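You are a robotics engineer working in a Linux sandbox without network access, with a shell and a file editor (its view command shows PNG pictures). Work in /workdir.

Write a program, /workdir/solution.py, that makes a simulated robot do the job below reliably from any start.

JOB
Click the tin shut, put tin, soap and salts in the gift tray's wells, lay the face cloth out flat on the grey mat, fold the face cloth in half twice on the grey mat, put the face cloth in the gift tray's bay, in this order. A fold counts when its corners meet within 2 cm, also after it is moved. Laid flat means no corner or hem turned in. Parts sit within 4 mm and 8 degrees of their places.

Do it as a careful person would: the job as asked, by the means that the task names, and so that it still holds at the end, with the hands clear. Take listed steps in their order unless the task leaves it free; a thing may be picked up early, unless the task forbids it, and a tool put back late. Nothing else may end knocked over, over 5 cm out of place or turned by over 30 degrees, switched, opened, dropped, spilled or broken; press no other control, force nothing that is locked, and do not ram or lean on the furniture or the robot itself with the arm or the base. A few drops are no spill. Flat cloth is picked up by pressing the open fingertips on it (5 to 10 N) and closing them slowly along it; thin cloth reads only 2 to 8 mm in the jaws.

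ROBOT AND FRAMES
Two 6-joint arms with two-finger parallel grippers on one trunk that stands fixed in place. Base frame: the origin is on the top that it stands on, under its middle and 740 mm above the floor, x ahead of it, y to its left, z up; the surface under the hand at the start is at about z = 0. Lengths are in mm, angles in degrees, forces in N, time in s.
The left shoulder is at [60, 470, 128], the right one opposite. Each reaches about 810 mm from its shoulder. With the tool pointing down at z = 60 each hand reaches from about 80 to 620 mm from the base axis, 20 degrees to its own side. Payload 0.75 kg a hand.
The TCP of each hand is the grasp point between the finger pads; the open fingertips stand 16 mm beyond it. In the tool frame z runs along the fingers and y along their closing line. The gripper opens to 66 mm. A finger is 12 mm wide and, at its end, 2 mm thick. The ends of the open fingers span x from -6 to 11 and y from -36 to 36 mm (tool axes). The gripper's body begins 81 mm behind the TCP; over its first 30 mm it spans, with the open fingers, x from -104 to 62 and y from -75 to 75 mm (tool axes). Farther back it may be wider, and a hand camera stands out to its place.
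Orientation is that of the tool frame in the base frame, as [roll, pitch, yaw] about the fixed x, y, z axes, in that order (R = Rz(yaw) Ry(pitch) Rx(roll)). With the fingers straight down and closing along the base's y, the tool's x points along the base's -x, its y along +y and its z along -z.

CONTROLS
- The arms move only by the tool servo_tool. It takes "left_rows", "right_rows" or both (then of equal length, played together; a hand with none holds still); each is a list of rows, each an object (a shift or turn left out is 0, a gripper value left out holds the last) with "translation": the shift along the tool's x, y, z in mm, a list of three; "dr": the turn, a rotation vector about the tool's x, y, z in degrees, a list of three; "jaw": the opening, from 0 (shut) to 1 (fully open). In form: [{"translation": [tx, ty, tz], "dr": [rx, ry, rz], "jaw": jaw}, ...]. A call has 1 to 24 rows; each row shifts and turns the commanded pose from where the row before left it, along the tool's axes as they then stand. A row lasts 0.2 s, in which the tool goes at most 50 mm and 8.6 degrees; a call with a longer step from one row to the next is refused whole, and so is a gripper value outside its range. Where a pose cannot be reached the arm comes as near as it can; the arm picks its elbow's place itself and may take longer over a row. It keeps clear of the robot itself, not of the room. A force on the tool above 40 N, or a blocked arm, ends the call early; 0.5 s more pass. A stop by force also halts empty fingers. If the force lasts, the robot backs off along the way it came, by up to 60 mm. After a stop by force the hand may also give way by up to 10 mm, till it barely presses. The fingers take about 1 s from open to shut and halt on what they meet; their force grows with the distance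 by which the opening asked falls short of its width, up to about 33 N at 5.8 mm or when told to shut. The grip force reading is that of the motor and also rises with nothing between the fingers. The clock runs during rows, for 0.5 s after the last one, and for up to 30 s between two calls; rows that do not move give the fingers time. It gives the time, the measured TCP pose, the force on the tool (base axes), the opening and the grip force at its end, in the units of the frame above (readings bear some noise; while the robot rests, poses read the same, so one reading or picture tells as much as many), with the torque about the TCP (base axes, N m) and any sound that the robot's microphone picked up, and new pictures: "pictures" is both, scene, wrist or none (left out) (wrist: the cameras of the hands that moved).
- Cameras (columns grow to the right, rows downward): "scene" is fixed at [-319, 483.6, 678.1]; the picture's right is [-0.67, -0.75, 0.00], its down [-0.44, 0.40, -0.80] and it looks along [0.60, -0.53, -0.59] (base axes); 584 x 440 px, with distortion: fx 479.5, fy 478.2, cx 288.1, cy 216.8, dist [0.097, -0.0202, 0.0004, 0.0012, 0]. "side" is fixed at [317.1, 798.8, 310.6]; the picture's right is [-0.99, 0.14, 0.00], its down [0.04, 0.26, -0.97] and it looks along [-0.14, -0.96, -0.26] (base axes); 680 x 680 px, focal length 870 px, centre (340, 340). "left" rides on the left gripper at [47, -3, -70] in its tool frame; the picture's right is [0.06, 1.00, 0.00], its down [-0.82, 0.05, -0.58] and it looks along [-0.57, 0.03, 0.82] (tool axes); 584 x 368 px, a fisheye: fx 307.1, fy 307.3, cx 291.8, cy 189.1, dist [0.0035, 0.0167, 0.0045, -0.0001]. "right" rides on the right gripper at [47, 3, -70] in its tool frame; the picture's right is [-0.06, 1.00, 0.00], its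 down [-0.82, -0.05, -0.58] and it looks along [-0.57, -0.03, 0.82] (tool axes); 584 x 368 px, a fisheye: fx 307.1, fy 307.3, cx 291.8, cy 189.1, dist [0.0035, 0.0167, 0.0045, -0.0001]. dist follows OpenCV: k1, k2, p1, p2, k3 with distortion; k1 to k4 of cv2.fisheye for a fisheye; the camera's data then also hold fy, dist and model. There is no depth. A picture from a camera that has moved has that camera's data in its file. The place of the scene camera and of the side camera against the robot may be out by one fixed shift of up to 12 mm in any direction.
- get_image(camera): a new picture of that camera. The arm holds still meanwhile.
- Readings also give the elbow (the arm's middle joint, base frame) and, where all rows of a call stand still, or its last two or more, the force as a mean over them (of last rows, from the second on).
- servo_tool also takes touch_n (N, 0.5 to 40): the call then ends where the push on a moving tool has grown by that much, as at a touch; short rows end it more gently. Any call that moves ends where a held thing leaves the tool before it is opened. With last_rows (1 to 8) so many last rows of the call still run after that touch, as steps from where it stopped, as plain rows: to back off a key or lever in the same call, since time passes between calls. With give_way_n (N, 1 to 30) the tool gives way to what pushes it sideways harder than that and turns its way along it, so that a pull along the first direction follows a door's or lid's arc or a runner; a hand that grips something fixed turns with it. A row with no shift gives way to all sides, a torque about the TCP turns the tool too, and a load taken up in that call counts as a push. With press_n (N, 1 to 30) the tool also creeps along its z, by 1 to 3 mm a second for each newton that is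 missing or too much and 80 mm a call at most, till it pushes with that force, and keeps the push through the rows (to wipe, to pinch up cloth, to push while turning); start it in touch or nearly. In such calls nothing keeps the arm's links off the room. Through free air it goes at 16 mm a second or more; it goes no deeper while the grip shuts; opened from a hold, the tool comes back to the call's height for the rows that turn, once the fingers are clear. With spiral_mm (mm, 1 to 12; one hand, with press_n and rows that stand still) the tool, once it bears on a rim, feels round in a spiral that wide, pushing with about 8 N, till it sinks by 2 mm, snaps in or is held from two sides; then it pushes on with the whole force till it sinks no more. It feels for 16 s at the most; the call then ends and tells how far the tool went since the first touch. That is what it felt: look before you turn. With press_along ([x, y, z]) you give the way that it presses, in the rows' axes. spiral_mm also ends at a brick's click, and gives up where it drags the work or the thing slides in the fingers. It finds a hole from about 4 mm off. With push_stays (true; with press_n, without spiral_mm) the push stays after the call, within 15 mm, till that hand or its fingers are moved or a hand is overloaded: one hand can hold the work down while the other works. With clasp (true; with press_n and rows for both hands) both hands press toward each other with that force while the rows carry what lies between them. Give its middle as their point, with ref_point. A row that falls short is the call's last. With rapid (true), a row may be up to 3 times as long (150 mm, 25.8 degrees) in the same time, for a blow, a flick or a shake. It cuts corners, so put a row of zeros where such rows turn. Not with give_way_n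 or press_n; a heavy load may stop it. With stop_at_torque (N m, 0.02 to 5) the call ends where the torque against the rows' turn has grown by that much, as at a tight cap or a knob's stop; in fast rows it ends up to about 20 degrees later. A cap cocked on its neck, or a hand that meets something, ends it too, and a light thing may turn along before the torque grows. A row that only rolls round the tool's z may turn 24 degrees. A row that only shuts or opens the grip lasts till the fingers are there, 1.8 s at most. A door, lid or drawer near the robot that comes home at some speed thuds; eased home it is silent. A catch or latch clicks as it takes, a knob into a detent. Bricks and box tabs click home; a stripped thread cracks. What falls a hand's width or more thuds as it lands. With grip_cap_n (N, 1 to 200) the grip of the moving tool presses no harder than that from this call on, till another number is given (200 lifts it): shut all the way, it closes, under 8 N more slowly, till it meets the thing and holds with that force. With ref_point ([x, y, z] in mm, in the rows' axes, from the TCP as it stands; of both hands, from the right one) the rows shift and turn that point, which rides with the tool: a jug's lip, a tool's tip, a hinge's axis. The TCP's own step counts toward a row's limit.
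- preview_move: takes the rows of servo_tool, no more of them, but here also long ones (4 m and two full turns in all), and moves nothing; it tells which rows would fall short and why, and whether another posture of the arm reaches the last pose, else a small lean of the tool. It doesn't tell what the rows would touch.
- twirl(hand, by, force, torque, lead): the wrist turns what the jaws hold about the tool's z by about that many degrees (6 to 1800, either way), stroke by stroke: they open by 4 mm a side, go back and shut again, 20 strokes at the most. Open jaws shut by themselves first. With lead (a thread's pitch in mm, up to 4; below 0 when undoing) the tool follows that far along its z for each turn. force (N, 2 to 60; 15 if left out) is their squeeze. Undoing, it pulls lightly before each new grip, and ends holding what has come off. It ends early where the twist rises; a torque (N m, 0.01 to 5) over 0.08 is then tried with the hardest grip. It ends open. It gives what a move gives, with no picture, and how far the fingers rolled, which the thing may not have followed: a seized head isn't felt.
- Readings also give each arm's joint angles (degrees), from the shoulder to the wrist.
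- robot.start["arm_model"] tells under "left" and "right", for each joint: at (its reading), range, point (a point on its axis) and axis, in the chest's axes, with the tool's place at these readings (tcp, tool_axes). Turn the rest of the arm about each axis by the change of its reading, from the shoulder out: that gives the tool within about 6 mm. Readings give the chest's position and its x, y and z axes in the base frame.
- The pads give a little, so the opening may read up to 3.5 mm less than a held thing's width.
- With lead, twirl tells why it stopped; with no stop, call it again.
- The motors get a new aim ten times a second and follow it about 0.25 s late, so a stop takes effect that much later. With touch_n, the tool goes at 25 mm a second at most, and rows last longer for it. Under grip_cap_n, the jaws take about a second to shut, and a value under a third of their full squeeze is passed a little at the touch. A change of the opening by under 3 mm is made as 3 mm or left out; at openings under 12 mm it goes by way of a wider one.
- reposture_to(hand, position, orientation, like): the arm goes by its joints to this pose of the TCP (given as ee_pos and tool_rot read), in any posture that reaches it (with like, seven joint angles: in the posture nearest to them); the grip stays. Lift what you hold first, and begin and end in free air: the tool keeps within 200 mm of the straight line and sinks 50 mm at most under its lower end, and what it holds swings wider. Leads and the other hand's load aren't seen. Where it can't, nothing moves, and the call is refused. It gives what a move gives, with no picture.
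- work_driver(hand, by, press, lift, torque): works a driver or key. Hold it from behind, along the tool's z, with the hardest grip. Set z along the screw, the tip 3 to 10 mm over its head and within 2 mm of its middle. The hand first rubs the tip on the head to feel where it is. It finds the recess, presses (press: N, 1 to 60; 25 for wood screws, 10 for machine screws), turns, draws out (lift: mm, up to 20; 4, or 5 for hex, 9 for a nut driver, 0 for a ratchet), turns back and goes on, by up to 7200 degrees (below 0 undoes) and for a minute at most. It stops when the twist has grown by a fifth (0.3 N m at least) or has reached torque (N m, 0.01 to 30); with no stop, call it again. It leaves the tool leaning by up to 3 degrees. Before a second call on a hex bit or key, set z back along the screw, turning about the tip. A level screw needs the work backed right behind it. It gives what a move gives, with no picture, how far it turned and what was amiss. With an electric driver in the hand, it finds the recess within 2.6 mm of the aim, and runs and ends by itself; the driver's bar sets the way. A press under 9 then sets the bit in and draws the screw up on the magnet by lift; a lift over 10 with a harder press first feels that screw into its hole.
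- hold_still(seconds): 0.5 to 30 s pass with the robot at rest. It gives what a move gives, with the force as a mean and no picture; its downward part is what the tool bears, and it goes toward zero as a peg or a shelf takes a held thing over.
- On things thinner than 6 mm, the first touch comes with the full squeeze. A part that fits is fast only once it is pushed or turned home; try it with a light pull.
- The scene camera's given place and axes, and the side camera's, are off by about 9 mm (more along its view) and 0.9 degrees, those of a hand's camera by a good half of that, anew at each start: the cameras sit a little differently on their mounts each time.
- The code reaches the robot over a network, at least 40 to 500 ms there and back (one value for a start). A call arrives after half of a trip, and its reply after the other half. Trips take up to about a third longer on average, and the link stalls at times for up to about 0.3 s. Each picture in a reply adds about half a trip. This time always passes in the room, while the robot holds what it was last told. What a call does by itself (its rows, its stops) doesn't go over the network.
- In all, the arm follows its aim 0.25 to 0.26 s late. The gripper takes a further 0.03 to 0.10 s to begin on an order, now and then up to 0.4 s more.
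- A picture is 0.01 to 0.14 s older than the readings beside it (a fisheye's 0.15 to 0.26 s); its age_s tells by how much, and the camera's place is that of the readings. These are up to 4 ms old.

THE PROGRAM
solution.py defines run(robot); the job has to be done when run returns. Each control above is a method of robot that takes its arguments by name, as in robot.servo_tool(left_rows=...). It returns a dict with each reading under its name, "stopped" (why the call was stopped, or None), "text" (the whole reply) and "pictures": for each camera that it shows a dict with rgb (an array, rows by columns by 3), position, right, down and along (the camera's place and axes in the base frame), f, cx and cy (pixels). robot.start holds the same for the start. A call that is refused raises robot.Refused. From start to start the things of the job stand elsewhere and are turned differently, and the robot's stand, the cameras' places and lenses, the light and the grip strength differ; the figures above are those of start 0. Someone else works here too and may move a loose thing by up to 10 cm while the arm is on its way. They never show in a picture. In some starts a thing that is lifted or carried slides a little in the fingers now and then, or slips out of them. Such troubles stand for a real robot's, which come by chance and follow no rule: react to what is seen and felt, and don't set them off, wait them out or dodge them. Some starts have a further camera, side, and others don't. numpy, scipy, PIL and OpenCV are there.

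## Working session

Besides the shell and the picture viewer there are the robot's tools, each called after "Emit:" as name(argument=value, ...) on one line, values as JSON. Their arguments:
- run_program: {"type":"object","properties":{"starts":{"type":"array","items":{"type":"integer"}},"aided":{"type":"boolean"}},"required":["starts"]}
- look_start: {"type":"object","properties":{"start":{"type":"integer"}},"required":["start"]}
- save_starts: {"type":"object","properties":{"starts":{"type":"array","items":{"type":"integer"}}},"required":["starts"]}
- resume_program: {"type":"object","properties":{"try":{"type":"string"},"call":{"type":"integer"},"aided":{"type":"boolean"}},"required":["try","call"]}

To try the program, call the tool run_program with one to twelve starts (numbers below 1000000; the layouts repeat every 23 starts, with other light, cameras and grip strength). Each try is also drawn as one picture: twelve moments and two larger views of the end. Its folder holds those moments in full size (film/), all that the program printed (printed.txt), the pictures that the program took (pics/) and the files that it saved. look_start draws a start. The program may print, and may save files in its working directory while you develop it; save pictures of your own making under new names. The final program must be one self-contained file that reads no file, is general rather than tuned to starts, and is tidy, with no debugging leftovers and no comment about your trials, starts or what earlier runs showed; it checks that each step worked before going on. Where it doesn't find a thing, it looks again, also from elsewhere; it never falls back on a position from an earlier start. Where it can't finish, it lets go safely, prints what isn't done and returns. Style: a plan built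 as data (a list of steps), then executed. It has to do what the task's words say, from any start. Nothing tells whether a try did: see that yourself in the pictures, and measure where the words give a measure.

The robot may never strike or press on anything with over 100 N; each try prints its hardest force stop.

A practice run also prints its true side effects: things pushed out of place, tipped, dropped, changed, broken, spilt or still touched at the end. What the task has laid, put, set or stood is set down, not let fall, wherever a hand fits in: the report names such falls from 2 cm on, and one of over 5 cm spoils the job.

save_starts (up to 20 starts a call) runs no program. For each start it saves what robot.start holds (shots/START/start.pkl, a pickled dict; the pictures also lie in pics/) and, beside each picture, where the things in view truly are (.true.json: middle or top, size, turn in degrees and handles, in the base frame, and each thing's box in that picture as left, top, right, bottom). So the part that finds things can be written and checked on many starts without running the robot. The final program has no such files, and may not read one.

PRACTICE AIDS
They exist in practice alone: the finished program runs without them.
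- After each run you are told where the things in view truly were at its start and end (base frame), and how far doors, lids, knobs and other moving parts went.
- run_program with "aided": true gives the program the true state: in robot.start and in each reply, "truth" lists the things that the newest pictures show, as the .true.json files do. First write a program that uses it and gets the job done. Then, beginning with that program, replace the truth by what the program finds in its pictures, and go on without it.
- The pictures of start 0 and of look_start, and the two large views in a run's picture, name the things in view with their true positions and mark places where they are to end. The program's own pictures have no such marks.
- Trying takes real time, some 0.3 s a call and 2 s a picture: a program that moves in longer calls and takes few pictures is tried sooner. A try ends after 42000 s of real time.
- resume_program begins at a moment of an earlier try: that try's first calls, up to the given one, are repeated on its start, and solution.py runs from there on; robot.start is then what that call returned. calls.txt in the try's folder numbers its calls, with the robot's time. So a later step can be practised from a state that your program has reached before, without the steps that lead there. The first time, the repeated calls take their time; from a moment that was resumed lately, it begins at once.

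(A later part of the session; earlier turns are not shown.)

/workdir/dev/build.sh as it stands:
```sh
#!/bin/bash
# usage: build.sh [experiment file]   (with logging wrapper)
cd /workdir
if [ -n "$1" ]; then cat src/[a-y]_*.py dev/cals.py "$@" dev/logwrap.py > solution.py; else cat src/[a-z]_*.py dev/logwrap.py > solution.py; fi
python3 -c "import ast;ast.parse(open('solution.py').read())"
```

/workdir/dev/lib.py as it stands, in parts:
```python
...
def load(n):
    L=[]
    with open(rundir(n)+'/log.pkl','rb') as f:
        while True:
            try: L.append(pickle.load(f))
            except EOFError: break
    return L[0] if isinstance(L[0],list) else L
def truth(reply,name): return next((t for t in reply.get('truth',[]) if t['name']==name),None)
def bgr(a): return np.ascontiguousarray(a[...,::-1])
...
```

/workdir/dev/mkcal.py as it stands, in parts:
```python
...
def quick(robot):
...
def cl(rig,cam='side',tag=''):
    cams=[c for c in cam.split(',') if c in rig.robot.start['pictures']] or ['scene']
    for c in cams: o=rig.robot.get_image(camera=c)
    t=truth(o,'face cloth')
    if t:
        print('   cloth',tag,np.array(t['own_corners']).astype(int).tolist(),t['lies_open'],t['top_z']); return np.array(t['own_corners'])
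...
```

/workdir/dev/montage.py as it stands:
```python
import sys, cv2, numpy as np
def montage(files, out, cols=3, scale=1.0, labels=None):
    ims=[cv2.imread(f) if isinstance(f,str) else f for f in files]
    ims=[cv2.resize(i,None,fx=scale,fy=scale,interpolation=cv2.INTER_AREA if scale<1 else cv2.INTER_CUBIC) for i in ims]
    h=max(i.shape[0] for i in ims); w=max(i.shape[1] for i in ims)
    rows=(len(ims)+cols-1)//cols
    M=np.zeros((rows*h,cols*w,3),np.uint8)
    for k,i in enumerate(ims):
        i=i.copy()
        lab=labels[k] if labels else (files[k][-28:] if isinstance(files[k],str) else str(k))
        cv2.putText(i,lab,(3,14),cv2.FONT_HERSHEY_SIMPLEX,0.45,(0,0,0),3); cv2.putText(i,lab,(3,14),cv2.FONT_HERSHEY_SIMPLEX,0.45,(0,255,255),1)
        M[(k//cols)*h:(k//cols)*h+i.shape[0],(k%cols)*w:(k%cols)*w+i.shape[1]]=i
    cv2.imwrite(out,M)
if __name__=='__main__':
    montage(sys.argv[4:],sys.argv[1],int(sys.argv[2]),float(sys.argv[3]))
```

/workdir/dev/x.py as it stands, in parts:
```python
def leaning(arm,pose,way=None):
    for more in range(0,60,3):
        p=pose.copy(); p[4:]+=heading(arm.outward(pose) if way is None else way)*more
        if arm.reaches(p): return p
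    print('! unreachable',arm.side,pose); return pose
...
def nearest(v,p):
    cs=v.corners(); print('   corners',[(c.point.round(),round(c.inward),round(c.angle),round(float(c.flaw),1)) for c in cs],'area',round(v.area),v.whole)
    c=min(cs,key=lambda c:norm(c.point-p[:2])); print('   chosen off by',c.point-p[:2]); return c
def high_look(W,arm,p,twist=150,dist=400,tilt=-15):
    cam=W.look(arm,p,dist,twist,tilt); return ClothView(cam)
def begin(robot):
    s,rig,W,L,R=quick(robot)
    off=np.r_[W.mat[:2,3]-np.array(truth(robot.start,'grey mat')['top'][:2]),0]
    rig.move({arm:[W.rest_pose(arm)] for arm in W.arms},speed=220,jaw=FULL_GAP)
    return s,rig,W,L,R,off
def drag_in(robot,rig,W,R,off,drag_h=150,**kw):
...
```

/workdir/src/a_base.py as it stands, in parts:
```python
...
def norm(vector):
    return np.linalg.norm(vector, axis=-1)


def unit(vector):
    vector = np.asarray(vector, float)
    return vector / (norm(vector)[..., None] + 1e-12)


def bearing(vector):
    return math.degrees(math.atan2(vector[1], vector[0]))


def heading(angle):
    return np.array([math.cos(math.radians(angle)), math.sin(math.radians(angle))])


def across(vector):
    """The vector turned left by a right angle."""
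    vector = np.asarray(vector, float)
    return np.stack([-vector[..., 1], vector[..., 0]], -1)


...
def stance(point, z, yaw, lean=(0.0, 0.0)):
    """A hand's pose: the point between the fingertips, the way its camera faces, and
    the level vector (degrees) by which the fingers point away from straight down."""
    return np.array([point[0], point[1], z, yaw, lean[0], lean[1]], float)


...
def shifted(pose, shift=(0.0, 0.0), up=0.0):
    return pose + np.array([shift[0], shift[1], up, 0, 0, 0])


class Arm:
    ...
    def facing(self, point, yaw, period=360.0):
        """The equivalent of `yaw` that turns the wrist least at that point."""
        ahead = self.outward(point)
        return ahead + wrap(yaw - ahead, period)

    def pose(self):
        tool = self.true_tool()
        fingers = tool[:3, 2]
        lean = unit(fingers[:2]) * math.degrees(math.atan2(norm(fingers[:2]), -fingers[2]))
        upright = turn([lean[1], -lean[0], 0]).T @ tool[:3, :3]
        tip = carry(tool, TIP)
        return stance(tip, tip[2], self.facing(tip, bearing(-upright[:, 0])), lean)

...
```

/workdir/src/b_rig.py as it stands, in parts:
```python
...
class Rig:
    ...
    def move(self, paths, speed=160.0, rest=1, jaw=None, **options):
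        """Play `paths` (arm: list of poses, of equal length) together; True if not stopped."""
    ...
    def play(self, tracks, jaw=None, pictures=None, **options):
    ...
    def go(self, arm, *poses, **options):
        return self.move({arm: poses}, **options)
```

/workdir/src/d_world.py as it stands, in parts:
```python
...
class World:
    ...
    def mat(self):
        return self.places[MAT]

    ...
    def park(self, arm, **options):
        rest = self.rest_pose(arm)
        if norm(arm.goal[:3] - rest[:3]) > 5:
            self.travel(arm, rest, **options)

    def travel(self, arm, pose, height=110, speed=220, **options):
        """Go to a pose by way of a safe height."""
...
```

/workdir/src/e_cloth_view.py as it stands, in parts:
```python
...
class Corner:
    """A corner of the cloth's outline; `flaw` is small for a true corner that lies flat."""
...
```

Emit:
run_program(starts=[1,2,3,4,5,6,10,12,0,7,9,11], aided=true)

```text
start 1: the program ran to its end; ended at 81 s after 32 calls; force stops 0; side effects: none; picture: runs/007_start1/film.png
truly, at the start (base frame, mm): scrub tin middle [242.0, 87.0, 23.0], turned 88.0 degrees; soap bar middle [340.0, 181.0, 20.0], turned 80.0 degrees; bath salt tube middle [244.0, 187.0, 37.0], turned 88.0 degrees; tin lid middle [339.0, 85.0, 12.0], turned 88.0 degrees; face cloth middle [306.0, -437.0, 22.0], its own corners [[272.0, -508.0, 3.0], [355.0, -454.0, 3.0], [352.0, -302.0, 3.0], [209.0, -481.0, 4.0]], 33% lying open; grey mat top [185.0, -110.0, 0.0], turned 90.0 degrees; gift tray's bay top [297.0, 135.0, 6.0], turned 88.0 degrees; gift tray middle [256.0, 136.0, 12.0], turned 88.0 degrees; cotton bud pot middle [675.0, -380.0, 48.0], turned -75.0 degrees
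truly, at the end (base frame, mm): scrub tin middle [244.0, 90.0, 23.0], turned 83.0 degrees; soap bar middle [340.0, 181.0, 20.0], turned 80.0 degrees; bath salt tube middle [244.0, 187.0, 37.0], turned 88.0 degrees; tin lid middle [339.0, 85.0, 12.0], turned 88.0 degrees; face cloth middle [289.0, -233.0, 11.0], its own corners [[296.0, -405.0, 3.0], [364.0, -280.0, 4.0], [289.0, -30.0, 3.0], [206.0, -285.0, 6.0]], 49% lying open; grey mat top [185.0, -110.0, 0.0], turned 90.0 degrees; gift tray's bay top [297.0, 135.0, 6.0], turned 88.0 degrees; gift tray middle [256.0, 136.0, 12.0], turned 88.0 degrees; cotton bud pot middle [675.0, -380.0, 48.0], turned -75.0 degrees; jar candle middle [665.0, -500.0, 45.0], turned -100.0 degrees
wall 295 s | ! A 4.6 / ! r bis (50, 64, 8, 1) 0.0/23 -> 0.0 / ! scoop unreachable [284.7 -25.6  17.5  18.3  15.7 -47.5] / ! l scoop (50, 30, 35, 3) 0.0/23 -> 0.0 / ! unreachable left [287.5 -26.8  91.6  18.6  15.8 -46.4]

start 2: the program ran to its end; ended at 82 s after 32 calls; force stops 0; side effects: none; picture: runs/007_start2/film.png
truly, at the start (base frame, mm): scrub tin middle [237.0, 245.0, 23.0], turned 31.0 degrees; soap bar middle [369.0, 215.0, 20.0], turned 23.0 degrees; bath salt tube middle [321.0, 298.0, 37.0], turned 31.0 degrees; tin lid middle [289.0, 163.0, 12.0], turned 31.0 degrees; face cloth middle [350.0, -418.0, 20.0], its own corners [[304.0, -480.0, 3.0], [399.0, -447.0, 3.0], [419.0, -292.0, 3.0], [246.0, -448.0, 4.0]], 35% lying open; grey mat top [185.0, -110.0, 0.0], turned 90.0 degrees; gift tray's bay top [307.0, 225.0, 6.0], turned 31.0 degrees; gift tray middle [286.0, 260.0, 12.0], turned 31.0 degrees
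truly, at the end (base frame, mm): scrub tin middle [237.0, 245.0, 23.0], turned 31.0 degrees; soap bar middle [369.0, 215.0, 20.0], turned 23.0 degrees; bath salt tube middle [321.0, 298.0, 37.0], turned 31.0 degrees; tin lid middle [289.0, 163.0, 12.0], turned 31.0 degrees; face cloth middle [311.0, -239.0, 13.0], its own corners [[309.0, -374.0, 3.0], [390.0, -256.0, 3.0], [243.0, -63.0, 3.0], [321.0, -326.0, 3.0]], 40% lying open; grey mat top [185.0, -110.0, 0.0], turned 90.0 degrees; gift tray's bay top [307.0, 225.0, 6.0], turned 31.0 degrees; gift tray middle [286.0, 260.0, 12.0], turned 31.0 degrees; cotton bud pot middle [675.0, -380.0, 48.0], turned -75.0 degrees; jar candle middle [665.0, -500.0, 45.0], turned -100.0 degrees
wall 410 s | ! A 4.4 / ! r bis (40, 56, 8, 1) 8.2/29 -> 8.0 / ! scoop unreachable [ 377.4 -245.1   14.6  -67.2  -32.3  -13.6] / ! l scoop (35, 30, 35, 3) 0.0/26 -> 0.0

start 3: the program ran to its end; ended at 70 s after 31 calls; force stops 0; side effects: none; picture: runs/007_start3/film.png
truly, at the start (base frame, mm): scrub tin middle [267.0, 243.0, 23.0], turned -96.0 degrees; soap bar middle [164.0, 155.0, 20.0], turned -104.0 degrees; bath salt tube middle [259.0, 143.0, 37.0], turned -96.0 degrees; tin lid middle [170.0, 250.0, 12.0], turned -96.0 degrees; face cloth middle [283.0, -552.0, 21.0], its own corners [[271.0, -627.0, 5.0], [336.0, -551.0, 3.0], [284.0, -411.0, 3.0], [194.0, -623.0, 4.0]], 34% lying open; grey mat top [185.0, -210.0, 0.0], turned 90.0 degrees; gift tray's bay top [209.0, 198.0, 6.0], turned -96.0 degrees; gift tray middle [250.0, 194.0, 12.0], turned -96.0 degrees
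truly, at the end (base frame, mm): scrub tin middle [274.0, 191.0, 23.0], turned -94.0 degrees; soap bar middle [173.0, 100.0, 20.0], turned -102.0 degrees; bath salt tube middle [265.0, 118.0, 35.0], turned -99.0 degrees; tin lid middle [177.0, 196.0, 12.0], turned -94.0 degrees; face cloth middle [271.0, -235.0, 13.0], its own corners [[272.0, -363.0, 3.0], [339.0, -274.0, 3.0], [264.0, -44.0, 3.0], [159.0, -265.0, 3.0]], 51% lying open; grey mat top [185.0, -210.0, 0.0], turned 90.0 degrees; gift tray's bay top [217.0, 145.0, 6.0], turned -94.0 degrees; gift tray middle [258.0, 142.0, 12.0], turned -94.0 degrees
wall 332 s | ! A 4.6 / ! r par (40, 22, 64, 8, 1) 4.9/24 -> 4.6 / ! l scoop (55, 24, 45, 5) 0.0/19 -> 0.0

start 4: the program ran to its end; ended at 85 s after 31 calls; force stops 0; side effects: none; picture: runs/007_start4/film.png
truly, at the start (base frame, mm): scrub tin middle [204.0, 263.0, 23.0], turned -86.0 degrees; soap bar middle [117.0, 158.0, 20.0], turned -94.0 degrees; bath salt tube middle [213.0, 163.0, 37.0], turned -86.0 degrees; tin lid middle [108.0, 254.0, 12.0], turned -86.0 degrees; face cloth middle [310.0, -505.0, 20.0], its own corners [[286.0, -575.0, 4.0], [364.0, -515.0, 3.0], [335.0, -363.0, 3.0], [205.0, -560.0, 4.0]], 35% lying open; grey mat top [185.0, -210.0, 0.0], turned 90.0 degrees; gift tray's bay top [155.0, 209.0, 6.0], turned -86.0 degrees; gift tray middle [196.0, 212.0, 12.0], turned -86.0 degrees; cotton bud pot middle [675.0, -480.0, 48.0], turned -75.0 degrees
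truly, at the end (base frame, mm): scrub tin middle [204.0, 263.0, 23.0], turned -86.0 degrees; soap bar middle [117.0, 158.0, 20.0], turned -94.0 degrees; bath salt tube middle [213.0, 163.0, 37.0], turned -86.0 degrees; tin lid middle [108.0, 254.0, 12.0], turned -86.0 degrees; face cloth middle [284.0, -241.0, 11.0], its own corners [[233.0, -409.0, 3.0], [383.0, -274.0, 4.0], [249.0, -60.0, 4.0], [192.0, -266.0, 5.0]], 50% lying open; grey mat top [185.0, -210.0, 0.0], turned 90.0 degrees; gift tray's bay top [155.0, 209.0, 6.0], turned -86.0 degrees; gift tray middle [196.0, 212.0, 12.0], turned -86.0 degrees; cotton bud pot middle [675.0, -480.0, 48.0], turned -75.0 degrees
wall 389 s | ! A 5.1 / ! r par (32, 28, 52, 8, 1) 3.7/30 -> 3.5 / ! l scoope (50, 30, 30, 3) 0.0/24 -> 0.0

start 5: the program ran to its end; ended at 85 s after 30 calls; force stops 0; side effects: none; picture: runs/007_start5/film.png
truly, at the start (base frame, mm): scrub tin middle [288.0, 172.0, 23.0], turned 105.0 degrees; soap bar middle [354.0, 290.0, 20.0], turned 97.0 degrees; bath salt tube middle [261.0, 268.0, 37.0], turned 105.0 degrees; tin lid middle [381.0, 198.0, 12.0], turned 105.0 degrees; face cloth middle [271.0, -333.0, 21.0], its own corners [[260.0, -407.0, 5.0], [327.0, -338.0, 3.0], [285.0, -192.0, 3.0], [179.0, -399.0, 5.0]], 35% lying open; grey mat top [185.0, -60.0, 0.0], turned 90.0 degrees; gift tray's bay top [327.0, 233.0, 6.0], turned 105.0 degrees; gift tray middle [287.0, 223.0, 12.0], turned 105.0 degrees; cotton bud pot middle [675.0, -330.0, 48.0], turned -75.0 degrees
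truly, at the end (base frame, mm): scrub tin middle [288.0, 172.0, 23.0], turned 105.0 degrees; soap bar middle [354.0, 290.0, 20.0], turned 97.0 degrees; bath salt tube middle [261.0, 268.0, 37.0], turned 105.0 degrees; tin lid middle [381.0, 198.0, 12.0], turned 105.0 degrees; face cloth middle [269.0, -218.0, 11.0], its own corners [[279.0, -357.0, 3.0], [341.0, -252.0, 3.0], [274.0, -29.0, 3.0], [170.0, -269.0, 3.0]], 58% lying open; grey mat top [185.0, -60.0, 0.0], turned 90.0 degrees; gift tray's bay top [327.0, 233.0, 6.0], turned 105.0 degrees; gift tray middle [287.0, 223.0, 12.0], turned 105.0 degrees; jar candle middle [665.0, -450.0, 45.0], turned -100.0 degrees; cotton bud pot middle [675.0, -330.0, 48.0], turned -75.0 degrees
wall 450 s | ! A 4.8 / ! r par (40, 12, 64, 8, 1) 5.2/16 -> 5.0 / ! l dia (24, 64, 8, 1) 7.0/4 -> 4.0

start 6: the program ran to its end; ended at 72 s after 30 calls; force stops 0; side effects: none; picture: runs/007_start6/film.png
truly, at the start (base frame, mm): scrub tin middle [285.0, 184.0, 23.0], turned -172.0 degrees; soap bar middle [176.0, 264.0, 20.0], turned 180.0 degrees; bath salt tube middle [186.0, 169.0, 37.0], turned -172.0 degrees; tin lid middle [270.0, 280.0, 12.0], turned -172.0 degrees; face cloth middle [277.0, -406.0, 22.0], its own corners [[249.0, -476.0, 6.0], [329.0, -418.0, 3.0], [301.0, -267.0, 3.0], [179.0, -457.0, 4.0]], 33% lying open; grey mat top [185.0, -110.0, 0.0], turned 90.0 degrees; gift tray's bay top [229.0, 230.0, 6.0], turned -172.0 degrees; gift tray middle [234.0, 189.0, 12.0], turned -172.0 degrees; cotton bud pot middle [675.0, -380.0, 48.0], turned -75.0 degrees
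truly, at the end (base frame, mm): scrub tin middle [285.0, 184.0, 23.0], turned -172.0 degrees; soap bar middle [176.0, 264.0, 20.0], turned 180.0 degrees; bath salt tube middle [186.0, 169.0, 37.0], turned -172.0 degrees; tin lid middle [270.0, 280.0, 12.0], turned -172.0 degrees; face cloth middle [275.0, -218.0, 11.0], its own corners [[279.0, -345.0, 3.0], [335.0, -252.0, 3.0], [281.0, -23.0, 3.0], [125.0, -248.0, 8.0]], 57% lying open; grey mat top [185.0, -110.0, 0.0], turned 90.0 degrees; gift tray's bay top [229.0, 230.0, 6.0], turned -172.0 degrees; gift tray middle [234.0, 189.0, 12.0], turned -172.0 degrees; cotton bud pot middle [675.0, -380.0, 48.0], turned -75.0 degrees; jar candle middle [665.0, -500.0, 45.0], turned -100.0 degrees
wall 365 s | ! A 4.4 / ! r dia (45, 64, 8, 1) 4.1/32 -> 4.1 / ! l dia (45, 64, 8, 1) 3.5/34 -> 3.2

start 10: the program ran to its end; ended at 87 s after 32 calls; force stops 0; side effects: none; picture: runs/007_start10/film.png
truly, at the start (base frame, mm): scrub tin middle [221.0, 225.0, 23.0], turned -8.0 degrees; soap bar middle [304.0, 118.0, 20.0], turned -16.0 degrees; bath salt tube middle [320.0, 213.0, 37.0], turned -8.0 degrees; tin lid middle [209.0, 129.0, 12.0], turned -8.0 degrees; face cloth middle [302.0, -391.0, 21.0], its own corners [[282.0, -464.0, 8.0], [356.0, -397.0, 3.0], [315.0, -250.0, 3.0], [216.0, -455.0, 5.0]], 33% lying open; grey mat top [185.0, -110.0, 0.0], turned 90.0 degrees; gift tray's bay top [263.0, 166.0, 6.0], turned -8.0 degrees; gift tray middle [269.0, 206.0, 12.0], turned -8.0 degrees
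truly, at the end (base frame, mm): scrub tin middle [221.0, 225.0, 23.0], turned -8.0 degrees; soap bar middle [304.0, 118.0, 20.0], turned -17.0 degrees; bath salt tube middle [320.0, 213.0, 37.0], turned -8.0 degrees; tin lid middle [209.0, 129.0, 12.0], turned -8.0 degrees; face cloth middle [291.0, -242.0, 12.0], its own corners [[304.0, -365.0, 3.0], [351.0, -272.0, 3.0], [270.0, -47.0, 10.0], [151.0, -284.0, 11.0]], 54% lying open; grey mat top [185.0, -110.0, 0.0], turned 90.0 degrees; gift tray's bay top [263.0, 166.0, 6.0], turned -8.0 degrees; gift tray middle [269.0, 206.0, 12.0], turned -8.0 degrees; cotton bud pot middle [675.0, -380.0, 48.0], turned -75.0 degrees; jar candle middle [665.0, -500.0, 45.0], turned -100.0 degrees
wall 417 s | ! A 4.3 / ! r dia (24, 64, 8, 1) 7.3/9 -> 7.0 / ! l scoop (45, 40, 35, 2) 0.0/26 -> 0.0

start 12: the program ran to its end; ended at 77 s after 29 calls; force stops 0; side effects: face cloth is still touched; picture: runs/007_start12/film.png
truly, at the start (base frame, mm): scrub tin middle [222.0, 262.0, 23.0], turned -75.0 degrees; soap bar middle [156.0, 144.0, 20.0], turned -83.0 degrees; bath salt tube middle [249.0, 166.0, 37.0], turned -75.0 degrees; tin lid middle [129.0, 236.0, 12.0], turned -75.0 degrees; face cloth middle [309.0, -542.0, 23.0], its own corners [[299.0, -616.0, 5.0], [359.0, -537.0, 3.0], [291.0, -402.0, 3.0], [231.0, -619.0, 4.0]], 32% lying open; grey mat top [185.0, -210.0, 0.0], turned 90.0 degrees; gift tray's bay top [183.0, 201.0, 6.0], turned -75.0 degrees; gift tray middle [223.0, 211.0, 12.0], turned -75.0 degrees
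truly, at the end (base frame, mm): scrub tin middle [222.0, 262.0, 23.0], turned -75.0 degrees; soap bar middle [156.0, 144.0, 20.0], turned -83.0 degrees; bath salt tube middle [249.0, 166.0, 37.0], turned -75.0 degrees; tin lid middle [129.0, 236.0, 12.0], turned -75.0 degrees; face cloth middle [281.0, -218.0, 12.0], its own corners [[230.0, -381.0, 5.0], [357.0, -236.0, 3.0], [277.0, -46.0, 22.0], [202.0, -292.0, 3.0]], 45% lying open; grey mat top [185.0, -210.0, 0.0], turned 90.0 degrees; gift tray's bay top [183.0, 201.0, 6.0], turned -75.0 degrees; gift tray middle [223.0, 211.0, 12.0], turned -75.0 degrees; cotton bud pot middle [675.0, -480.0, 48.0], turned -75.0 degrees
wall 470 s | ! A 5.0 / ! r par (24, 25, 64, 8, 1) 4.5/33 -> 4.3 / ! l par (24, 25, 64, 8, 1) 2.9/34 -> 2.9

start 0: the program ran to its end; ended at 146 s after 47 calls; force stops 0; side effects: none; picture: runs/007_start0/film.png
truly, at the start (base frame, mm): scrub tin middle [314.0, 137.0, 23.0], turned 147.0 degrees; soap bar middle [282.0, 269.0, 20.0], turned 139.0 degrees; bath salt tube middle [228.0, 189.0, 37.0], turned 147.0 degrees; tin lid middle [364.0, 220.0, 12.0], turned 147.0 degrees; face cloth middle [283.0, -546.0, 22.0], its own corners [[252.0, -615.0, 6.0], [335.0, -558.0, 3.0], [316.0, -409.0, 3.0], [188.0, -594.0, 5.0]], 33% lying open; grey mat top [185.0, -160.0, 0.0], turned 90.0 degrees; gift tray's bay top [300.0, 209.0, 6.0], turned 147.0 degrees; gift tray middle [278.0, 174.0, 12.0], turned 147.0 degrees
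truly, at the end (base frame, mm): scrub tin middle [314.0, 137.0, 23.0], turned 147.0 degrees; soap bar middle [282.0, 269.0, 20.0], turned 139.0 degrees; bath salt tube middle [228.0, 189.0, 37.0], turned 147.0 degrees; tin lid middle [364.0, 220.0, 12.0], turned 147.0 degrees; face cloth middle [280.0, -227.0, 12.0], its own corners [[256.0, -392.0, 3.0], [350.0, -260.0, 3.0], [286.0, -31.0, 6.0], [242.0, -288.0, 8.0]], 46% lying open; grey mat top [185.0, -160.0, 0.0], turned 90.0 degrees; gift tray's bay top [300.0, 209.0, 6.0], turned 147.0 degrees; gift tray middle [278.0, 174.0, 12.0], turned 147.0 degrees
wall 596 s | ! A 4.6 / ! r bis (50, 64, 8, 6) 8.4/21 -> 7.2 / ! l par (40, 22, 64, 8, 1) 3.8/33 -> 3.8

start 7: the program ran to its end; ended at 140 s after 44 calls; force stops 0; side effects: none; picture: runs/007_start7/film.png
truly, at the start (base frame, mm): scrub tin middle [304.0, 177.0, 23.0], turned -175.0 degrees; soap bar middle [198.0, 263.0, 20.0], turned 177.0 degrees; bath salt tube middle [204.0, 167.0, 37.0], turned -175.0 degrees; tin lid middle [294.0, 274.0, 12.0], turned -175.0 degrees; face cloth middle [316.0, -575.0, 21.0], its own corners [[284.0, -648.0, 5.0], [366.0, -592.0, 3.0], [358.0, -439.0, 3.0], [210.0, -613.0, 5.0]], 34% lying open; grey mat top [185.0, -210.0, 0.0], turned 90.0 degrees; gift tray's bay top [250.0, 226.0, 6.0], turned -175.0 degrees; gift tray middle [253.0, 185.0, 12.0], turned -175.0 degrees
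truly, at the end (base frame, mm): scrub tin middle [304.0, 177.0, 23.0], turned -175.0 degrees; soap bar middle [198.0, 263.0, 20.0], turned 177.0 degrees; bath salt tube middle [204.0, 167.0, 37.0], turned -175.0 degrees; tin lid middle [294.0, 274.0, 12.0], turned -175.0 degrees; face cloth middle [291.0, -227.0, 10.0], its own corners [[236.0, -386.0, 3.0], [396.0, -273.0, 4.0], [276.0, -36.0, 3.0], [263.0, -290.0, 4.0]], 60% lying open; grey mat top [185.0, -210.0, 0.0], turned 90.0 degrees; gift tray's bay top [250.0, 226.0, 6.0], turned -175.0 degrees; gift tray middle [253.0, 185.0, 12.0], turned -175.0 degrees; body gel board middle [545.0, -275.0, -201.0], turned -90.0 degrees; cotton bud pot middle [675.0, -480.0, 48.0], turned -75.0 degrees
wall 575 s | ! A 5.0 / ! r par (40, 22, 64, 8, 6) 6.8/15 -> 4.8 / ! l par (40, 12, 64, 8, 1) 8.8/6 -> 4.0

start 9: the program ran to its end; ended at 142 s after 47 calls; force stops 0; side effects: none; picture: runs/007_start9/film.png
truly, at the start (base frame, mm): scrub tin middle [299.0, 244.0, 23.0], turned -136.0 degrees; soap bar middle [163.0, 243.0, 20.0], turned -144.0 degrees; bath salt tube middle [229.0, 173.0, 37.0], turned -136.0 degrees; tin lid middle [230.0, 312.0, 12.0], turned -136.0 degrees; face cloth middle [305.0, -537.0, 21.0], its own corners [[285.0, -610.0, 7.0], [361.0, -547.0, 3.0], [327.0, -397.0, 3.0], [213.0, -598.0, 4.0]], 34% lying open; grey mat top [185.0, -210.0, 0.0], turned 90.0 degrees; gift tray's bay top [226.0, 247.0, 6.0], turned -136.0 degrees; gift tray middle [255.0, 218.0, 12.0], turned -136.0 degrees
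truly, at the end (base frame, mm): scrub tin middle [299.0, 244.0, 23.0], turned -136.0 degrees; soap bar middle [163.0, 243.0, 20.0], turned -144.0 degrees; bath salt tube middle [229.0, 173.0, 37.0], turned -136.0 degrees; tin lid middle [230.0, 312.0, 12.0], turned -136.0 degrees; face cloth middle [282.0, -229.0, 11.0], its own corners [[235.0, -391.0, 3.0], [366.0, -259.0, 3.0], [284.0, -39.0, 11.0], [222.0, -289.0, 6.0]], 56% lying open; grey mat top [185.0, -210.0, 0.0], turned 90.0 degrees; gift tray's bay top [226.0, 247.0, 6.0], turned -136.0 degrees; gift tray middle [255.0, 218.0, 12.0], turned -136.0 degrees; cotton bud pot middle [675.0, -480.0, 48.0], turned -75.0 degrees
wall 580 s | ! A 4.7 / ! r bis (42, 64, 4, 1) 3.1/34 -> 2.7 / ! l scoop (25, 40, 30, 4) 2.7/10 -> 2.7

start 11: the program ran to its end; ended at 144 s after 44 calls; force stops 0; side effects: none; picture: runs/007_start11/film.png
truly, at the start (base frame, mm): scrub tin middle [231.0, 211.0, 23.0], turned -39.0 degrees; soap bar middle [249.0, 76.0, 20.0], turned -47.0 degrees; bath salt tube middle [311.0, 150.0, 37.0], turned -39.0 degrees; tin lid middle [172.0, 134.0, 12.0], turned -39.0 degrees; face cloth middle [285.0, -480.0, 23.0], its own corners [[284.0, -554.0, 6.0], [335.0, -471.0, 3.0], [251.0, -342.0, 3.0], [225.0, -564.0, 4.0]], 31% lying open; grey mat top [185.0, -210.0, 0.0], turned 90.0 degrees; gift tray's bay top [237.0, 138.0, 6.0], turned -39.0 degrees; gift tray middle [263.0, 170.0, 12.0], turned -39.0 degrees
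truly, at the end (base frame, mm): scrub tin middle [231.0, 211.0, 23.0], turned -39.0 degrees; soap bar middle [249.0, 76.0, 20.0], turned -47.0 degrees; bath salt tube middle [311.0, 150.0, 37.0], turned -39.0 degrees; tin lid middle [172.0, 134.0, 12.0], turned -39.0 degrees; face cloth middle [275.0, -232.0, 13.0], its own corners [[279.0, -370.0, 3.0], [330.0, -273.0, 3.0], [282.0, -39.0, 6.0], [140.0, -265.0, 3.0]], 50% lying open; grey mat top [185.0, -210.0, 0.0], turned 90.0 degrees; gift tray's bay top [237.0, 138.0, 6.0], turned -39.0 degrees; gift tray middle [263.0, 170.0, 12.0], turned -39.0 degrees
wall 554 s | ! A 5.4 / ! r par (40, 35, 64, 4, 1) 5.4/17 -> 4.3 / ! l par (32, 28, 52, 8, 1) 4.0/26 -> 4.0
```

```bash
cd /workdir && python3 dev/mkcal.py && cat > dev/t8.py <<'EOF'
exec(open('/workdir/dev/lib.py').read())
ims=[];labs=[]
for s,side,lab in ((3,'right','par40,22'),(4,'right','par32,28'),(5,'right','par40,12'),(12,'right','par24,25'),(12,'left','par24,25'),(6,'right','dia45'),(10,'right','dia24'),(5,'left','dia24'),(10,'left','scoop45'),(3,'left','scoop55'),(9,'left','scoop25'),(1,'right','bis50 fail')):
    L=load(f'/workdir/runs/007_start{s}')
    k=[i for i,c in enumerate(L) if c['kw'].get('press_n') and side+'_rows' in c['kw']][-1]
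    ks=[i for i in range(k,len(L)) if side in L[i]['out'].get('pictures',{}) and L[i]['name']=='servo_tool'][:2]
    for i in ks: ims.append(bgr(L[i]['out']['pictures'][side]['rgb'][:250,140:440])); labs.append(f's{s} {side[0]} {lab} #{i}')
montage(ims,'/workdir/tmp/m1.png',6,.9,labs)
EOF
python3 dev/t8.py
```

```text
[0, 1, 2, 3, 4, 5, 6, 7, 9, 10, 11, 12]
```

View /workdir/tmp/m1.png

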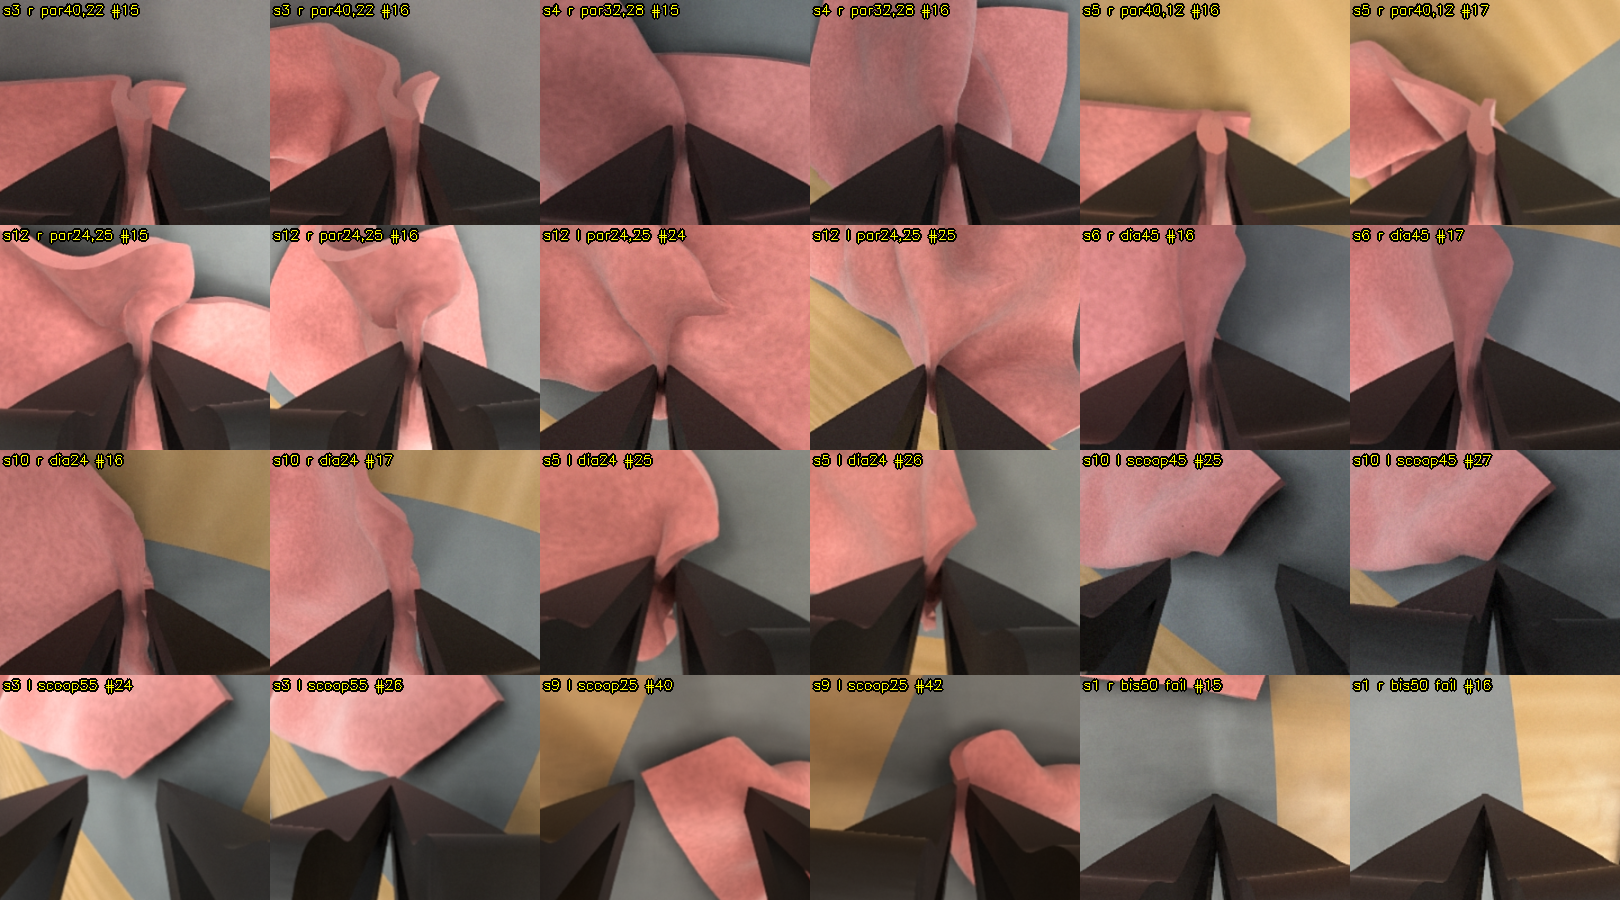

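```bash
cd /workdir
cat >> dev/x.py <<'EOF'
def hem_pinch(W,grips,force=8,gap=60,steps=6,z0=0):
    """grips: {arm:(centre, shift vector while closing, yaw)}"""
    rig=W.rig; g={a:leaning(a,stance(p,z0+8,a.facing(p,yaw))) for a,(p,sh,yaw) in grips.items()}
    for a in g: W.travel(a,leaning(a,shifted(g[a],up=35)),jaw=gap,height=70,rest=0)
    rig.move({a:[g[a]] for a in g},speed=80,rest=0)
    us=[0]*7+list(np.linspace(0,1,steps+1)[1:])+[1,1]
    rig.play({a:[shifted(g[a],np.asarray(grips[a][1])*u) for u in us] for a in g},jaw=[gap*(1-u) for u in us],press_n=force,pictures='wrist')
    for a in g: print('   pinch',a.side,a.gap,a.grip,a.pose(),'want',shifted(g[a],grips[a][1]))
    return all(a.gap>1 for a in g)
def hem_grip(c,side,a=26,b=16,shift=28,flip=0):
    """side=+1: the held hem runs from the corner along inward+45"""
    along=heading(c.inward+45*side); deep=heading(c.inward-45*side)
    return (c.point+along*a+deep*b,along*shift,bearing(deep)+flip)
def both(rig,way,**kw): return rig.move({a:[w[a] for w in way] for a in way[0]},**kw)
def flatten(robot,rig,W,L,R,off,C,sep=170,spread=True):
    vw=high_look(W,R,C[:,:2].mean(0),150,420); c2=nearest(vw,C[2]); c3=nearest(vw,C[3])
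    if norm(c3.point-C[3,:2])>15 or norm(c2.point-C[2,:2])>15: return print('! corner not seen')
    if not hem_pinch(W,{R:hem_grip(c3,1,shift=10)}): return print('! fail R3')
    if not hem_pinch(W,{L:hem_grip(c2,-1,shift=10)}): return print('! fail L2')
    m=W.mat[:2,3]; yl=min(m[1]+170,-40); xn=m[0]+182-280; ym=yl-140
    def pair(x,z,s=sep,roll=10): return {L:leaning(L,stance((x,ym+s/2),z,0,(0,-roll))),R:leaning(R,stance((x,ym-s/2),z,0,(0,roll)))}
    x1=xn+16
    both(rig,[{L:shifted(L.goal,up=20),R:shifted(R.goal,up=20)},pair(280,200),pair(x1+320,290)],speed=140,rest=1); cl(rig,'side','hanging'); print('! gaps',L.gap,R.gap)
    both(rig,[pair(x1+320-320*u,z) for u,z in ((.2,240),(.4,180),(.6,115),(.8,50),(1,14))],speed=120,rest=1); cl(rig,'side','laid'); print('  ',L.pose(),R.pose())
    us=np.linspace(0,1,7)[1:]
    if spread: rig.play({a:[pair(x1,10,sep+58*u,4)[a] for u in us] for a in (L,R)},jaw=list(60*us))
    else: rig.move({a:[a.goal] for a in (L,R)},jaw=30,rest=0)
    rig.move({a:[leaning(a,shifted(a.goal,up=70))] for a in (L,R)},rest=0); W.park(L)
    C=cl(rig,'scene','released')+off; print('! sides',norm(C-np.roll(C,1,0)).round(),truth(rig.reply,'face cloth') )if 0 else print('! sides',norm(C-np.roll(C,1,0)).round())
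    return C
def square(C,k):
    a,b=unit(C[(k+1)%4,:2]-C[k,:2]),unit(C[k-1,:2]-C[k,:2]); return Corner(C[k,:2],bearing(a+b),90,0)
def arc(arm,a,e,h,n=8):
    out=[]
    for t in np.linspace(0,np.pi,n+1)[1:]:
        p=a+(e-a)*(1-np.cos(t))/2; p[2]+=h*np.sin(t); out.append(leaning(arm,p))
    return out
EOF
cat > dev/e7.py <<'EOF'

def run(robot):
    s,rig,W,L,R,off=begin(robot); v=[1,2,3,4,5,6,10,12,0,7,9,11].index(s)
    C=drag_in(robot,rig,W,R,off,drag_h=[120,220][v%2])
    if C is None: return
    C=flatten(robot,rig,W,L,R,off,C,sep=[170,180,162][v%3],spread=v%4!=3)
    if C is None: return
    vw=high_look(W,R,C[:,:2].mean(0),150,450); print('! area',round(vw.area),vw.whole)
    c=[square(C,k) for k in range(4)]
    tilt,b,over,h=[(0,16,0,110),(30,16,0,110),(15,10,10,110),(30,10,10,90),(0,10,20,110),(30,16,20,125)][v%6]
    if not hem_pinch(W,{R:hem_grip(c[3],1,b=b),L:hem_grip(c[2],-1,b=b)}): return print('! fail fold pinch')
    paths={}; fwd=unit(C[0,:2]+C[1,:2]-C[2,:2]-C[3,:2]); lf=across(fwd)
    for arm,to,sg in ((L,c[1],1),(R,c[0],-1)):
        a=arm.goal.copy(); a[4:]=-lf*sg*8
        paths[arm]=arc(arm,a,stance(to.point-lf*sg*54+fwd*(over-b),22,bearing(fwd),-fwd*tilt-lf*sg*8),h)
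    rig.move({a:p[:4] for a,p in paths.items()},speed=100,rest=0,pictures='wrist'); cl(rig,'side','mid')
    rig.move({a:p[4:] for a,p in paths.items()},speed=100,rest=1,pictures='wrist'); cl(rig,'side','down'); print('  ',L.pose(),R.pose(),L.gap,R.gap)
    us=np.linspace(0,1,7)[1:]
    rig.play({a:[shifted(a.goal,lf*sg*28*u) for u in us] for a,sg in ((L,1),(R,-1))},jaw=list(60*us),pictures='wrist'); cl(rig,'side','open')
    rig.move({a:[leaning(a,shifted(a.goal,fwd*15,up=50))] for a in (L,R)},speed=100,rest=0); W.park(L)
    vw=high_look(W,R,(C[0,:2]+C[1,:2])/2-[65,0],150,380)
    C=cl(rig,'side,scene','folded')+off; print('! fold',(tilt,b,over,h),'meet',(C[2]-C[1]).round(),(C[3]-C[0]).round())
    # second fold
    lf=unit(C[1,:2]-C[0,:2]); fwd=-across(lf); a0,force=[(70,10),(26,10),(45,14),(70,6)][v%4]
    if not hem_pinch(W,{R:(C[0,:2]-fwd*a0+lf*16,-fwd*(28 if a0<30 else 0),bearing(lf))},force=force,gap=64,z0=6): return print('! fail fold2 pinch')
    print('! f2 gap',R.gap)
    a=R.goal.copy(); path=arc(R,a,stance(C[1,:2]-fwd*max(a0,54)-lf*8,30,bearing(lf),-lf*20),110)
    rig.go(R,*path[:4],speed=100,rest=0,pictures='wrist'); cl(rig,'side','mid2')
    rig.go(R,*path[4:],speed=100,rest=1,pictures='wrist'); cl(rig,'side','down2')
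    rig.go(R,R.goal,jaw=60,rest=0); rig.go(R,leaning(R,shifted(R.goal,lf*15,up=60)),speed=100,rest=0)
    vw=high_look(W,R,C[1,:2]-[65,65],150,330)
    C=cl(rig,'side,scene','folded2')+off; print('! fold2',(a0,force),(C-C[1]).round().tolist())
EOF
dev/build.sh dev/x.py dev/e7.py
```

```text
(no output)
```

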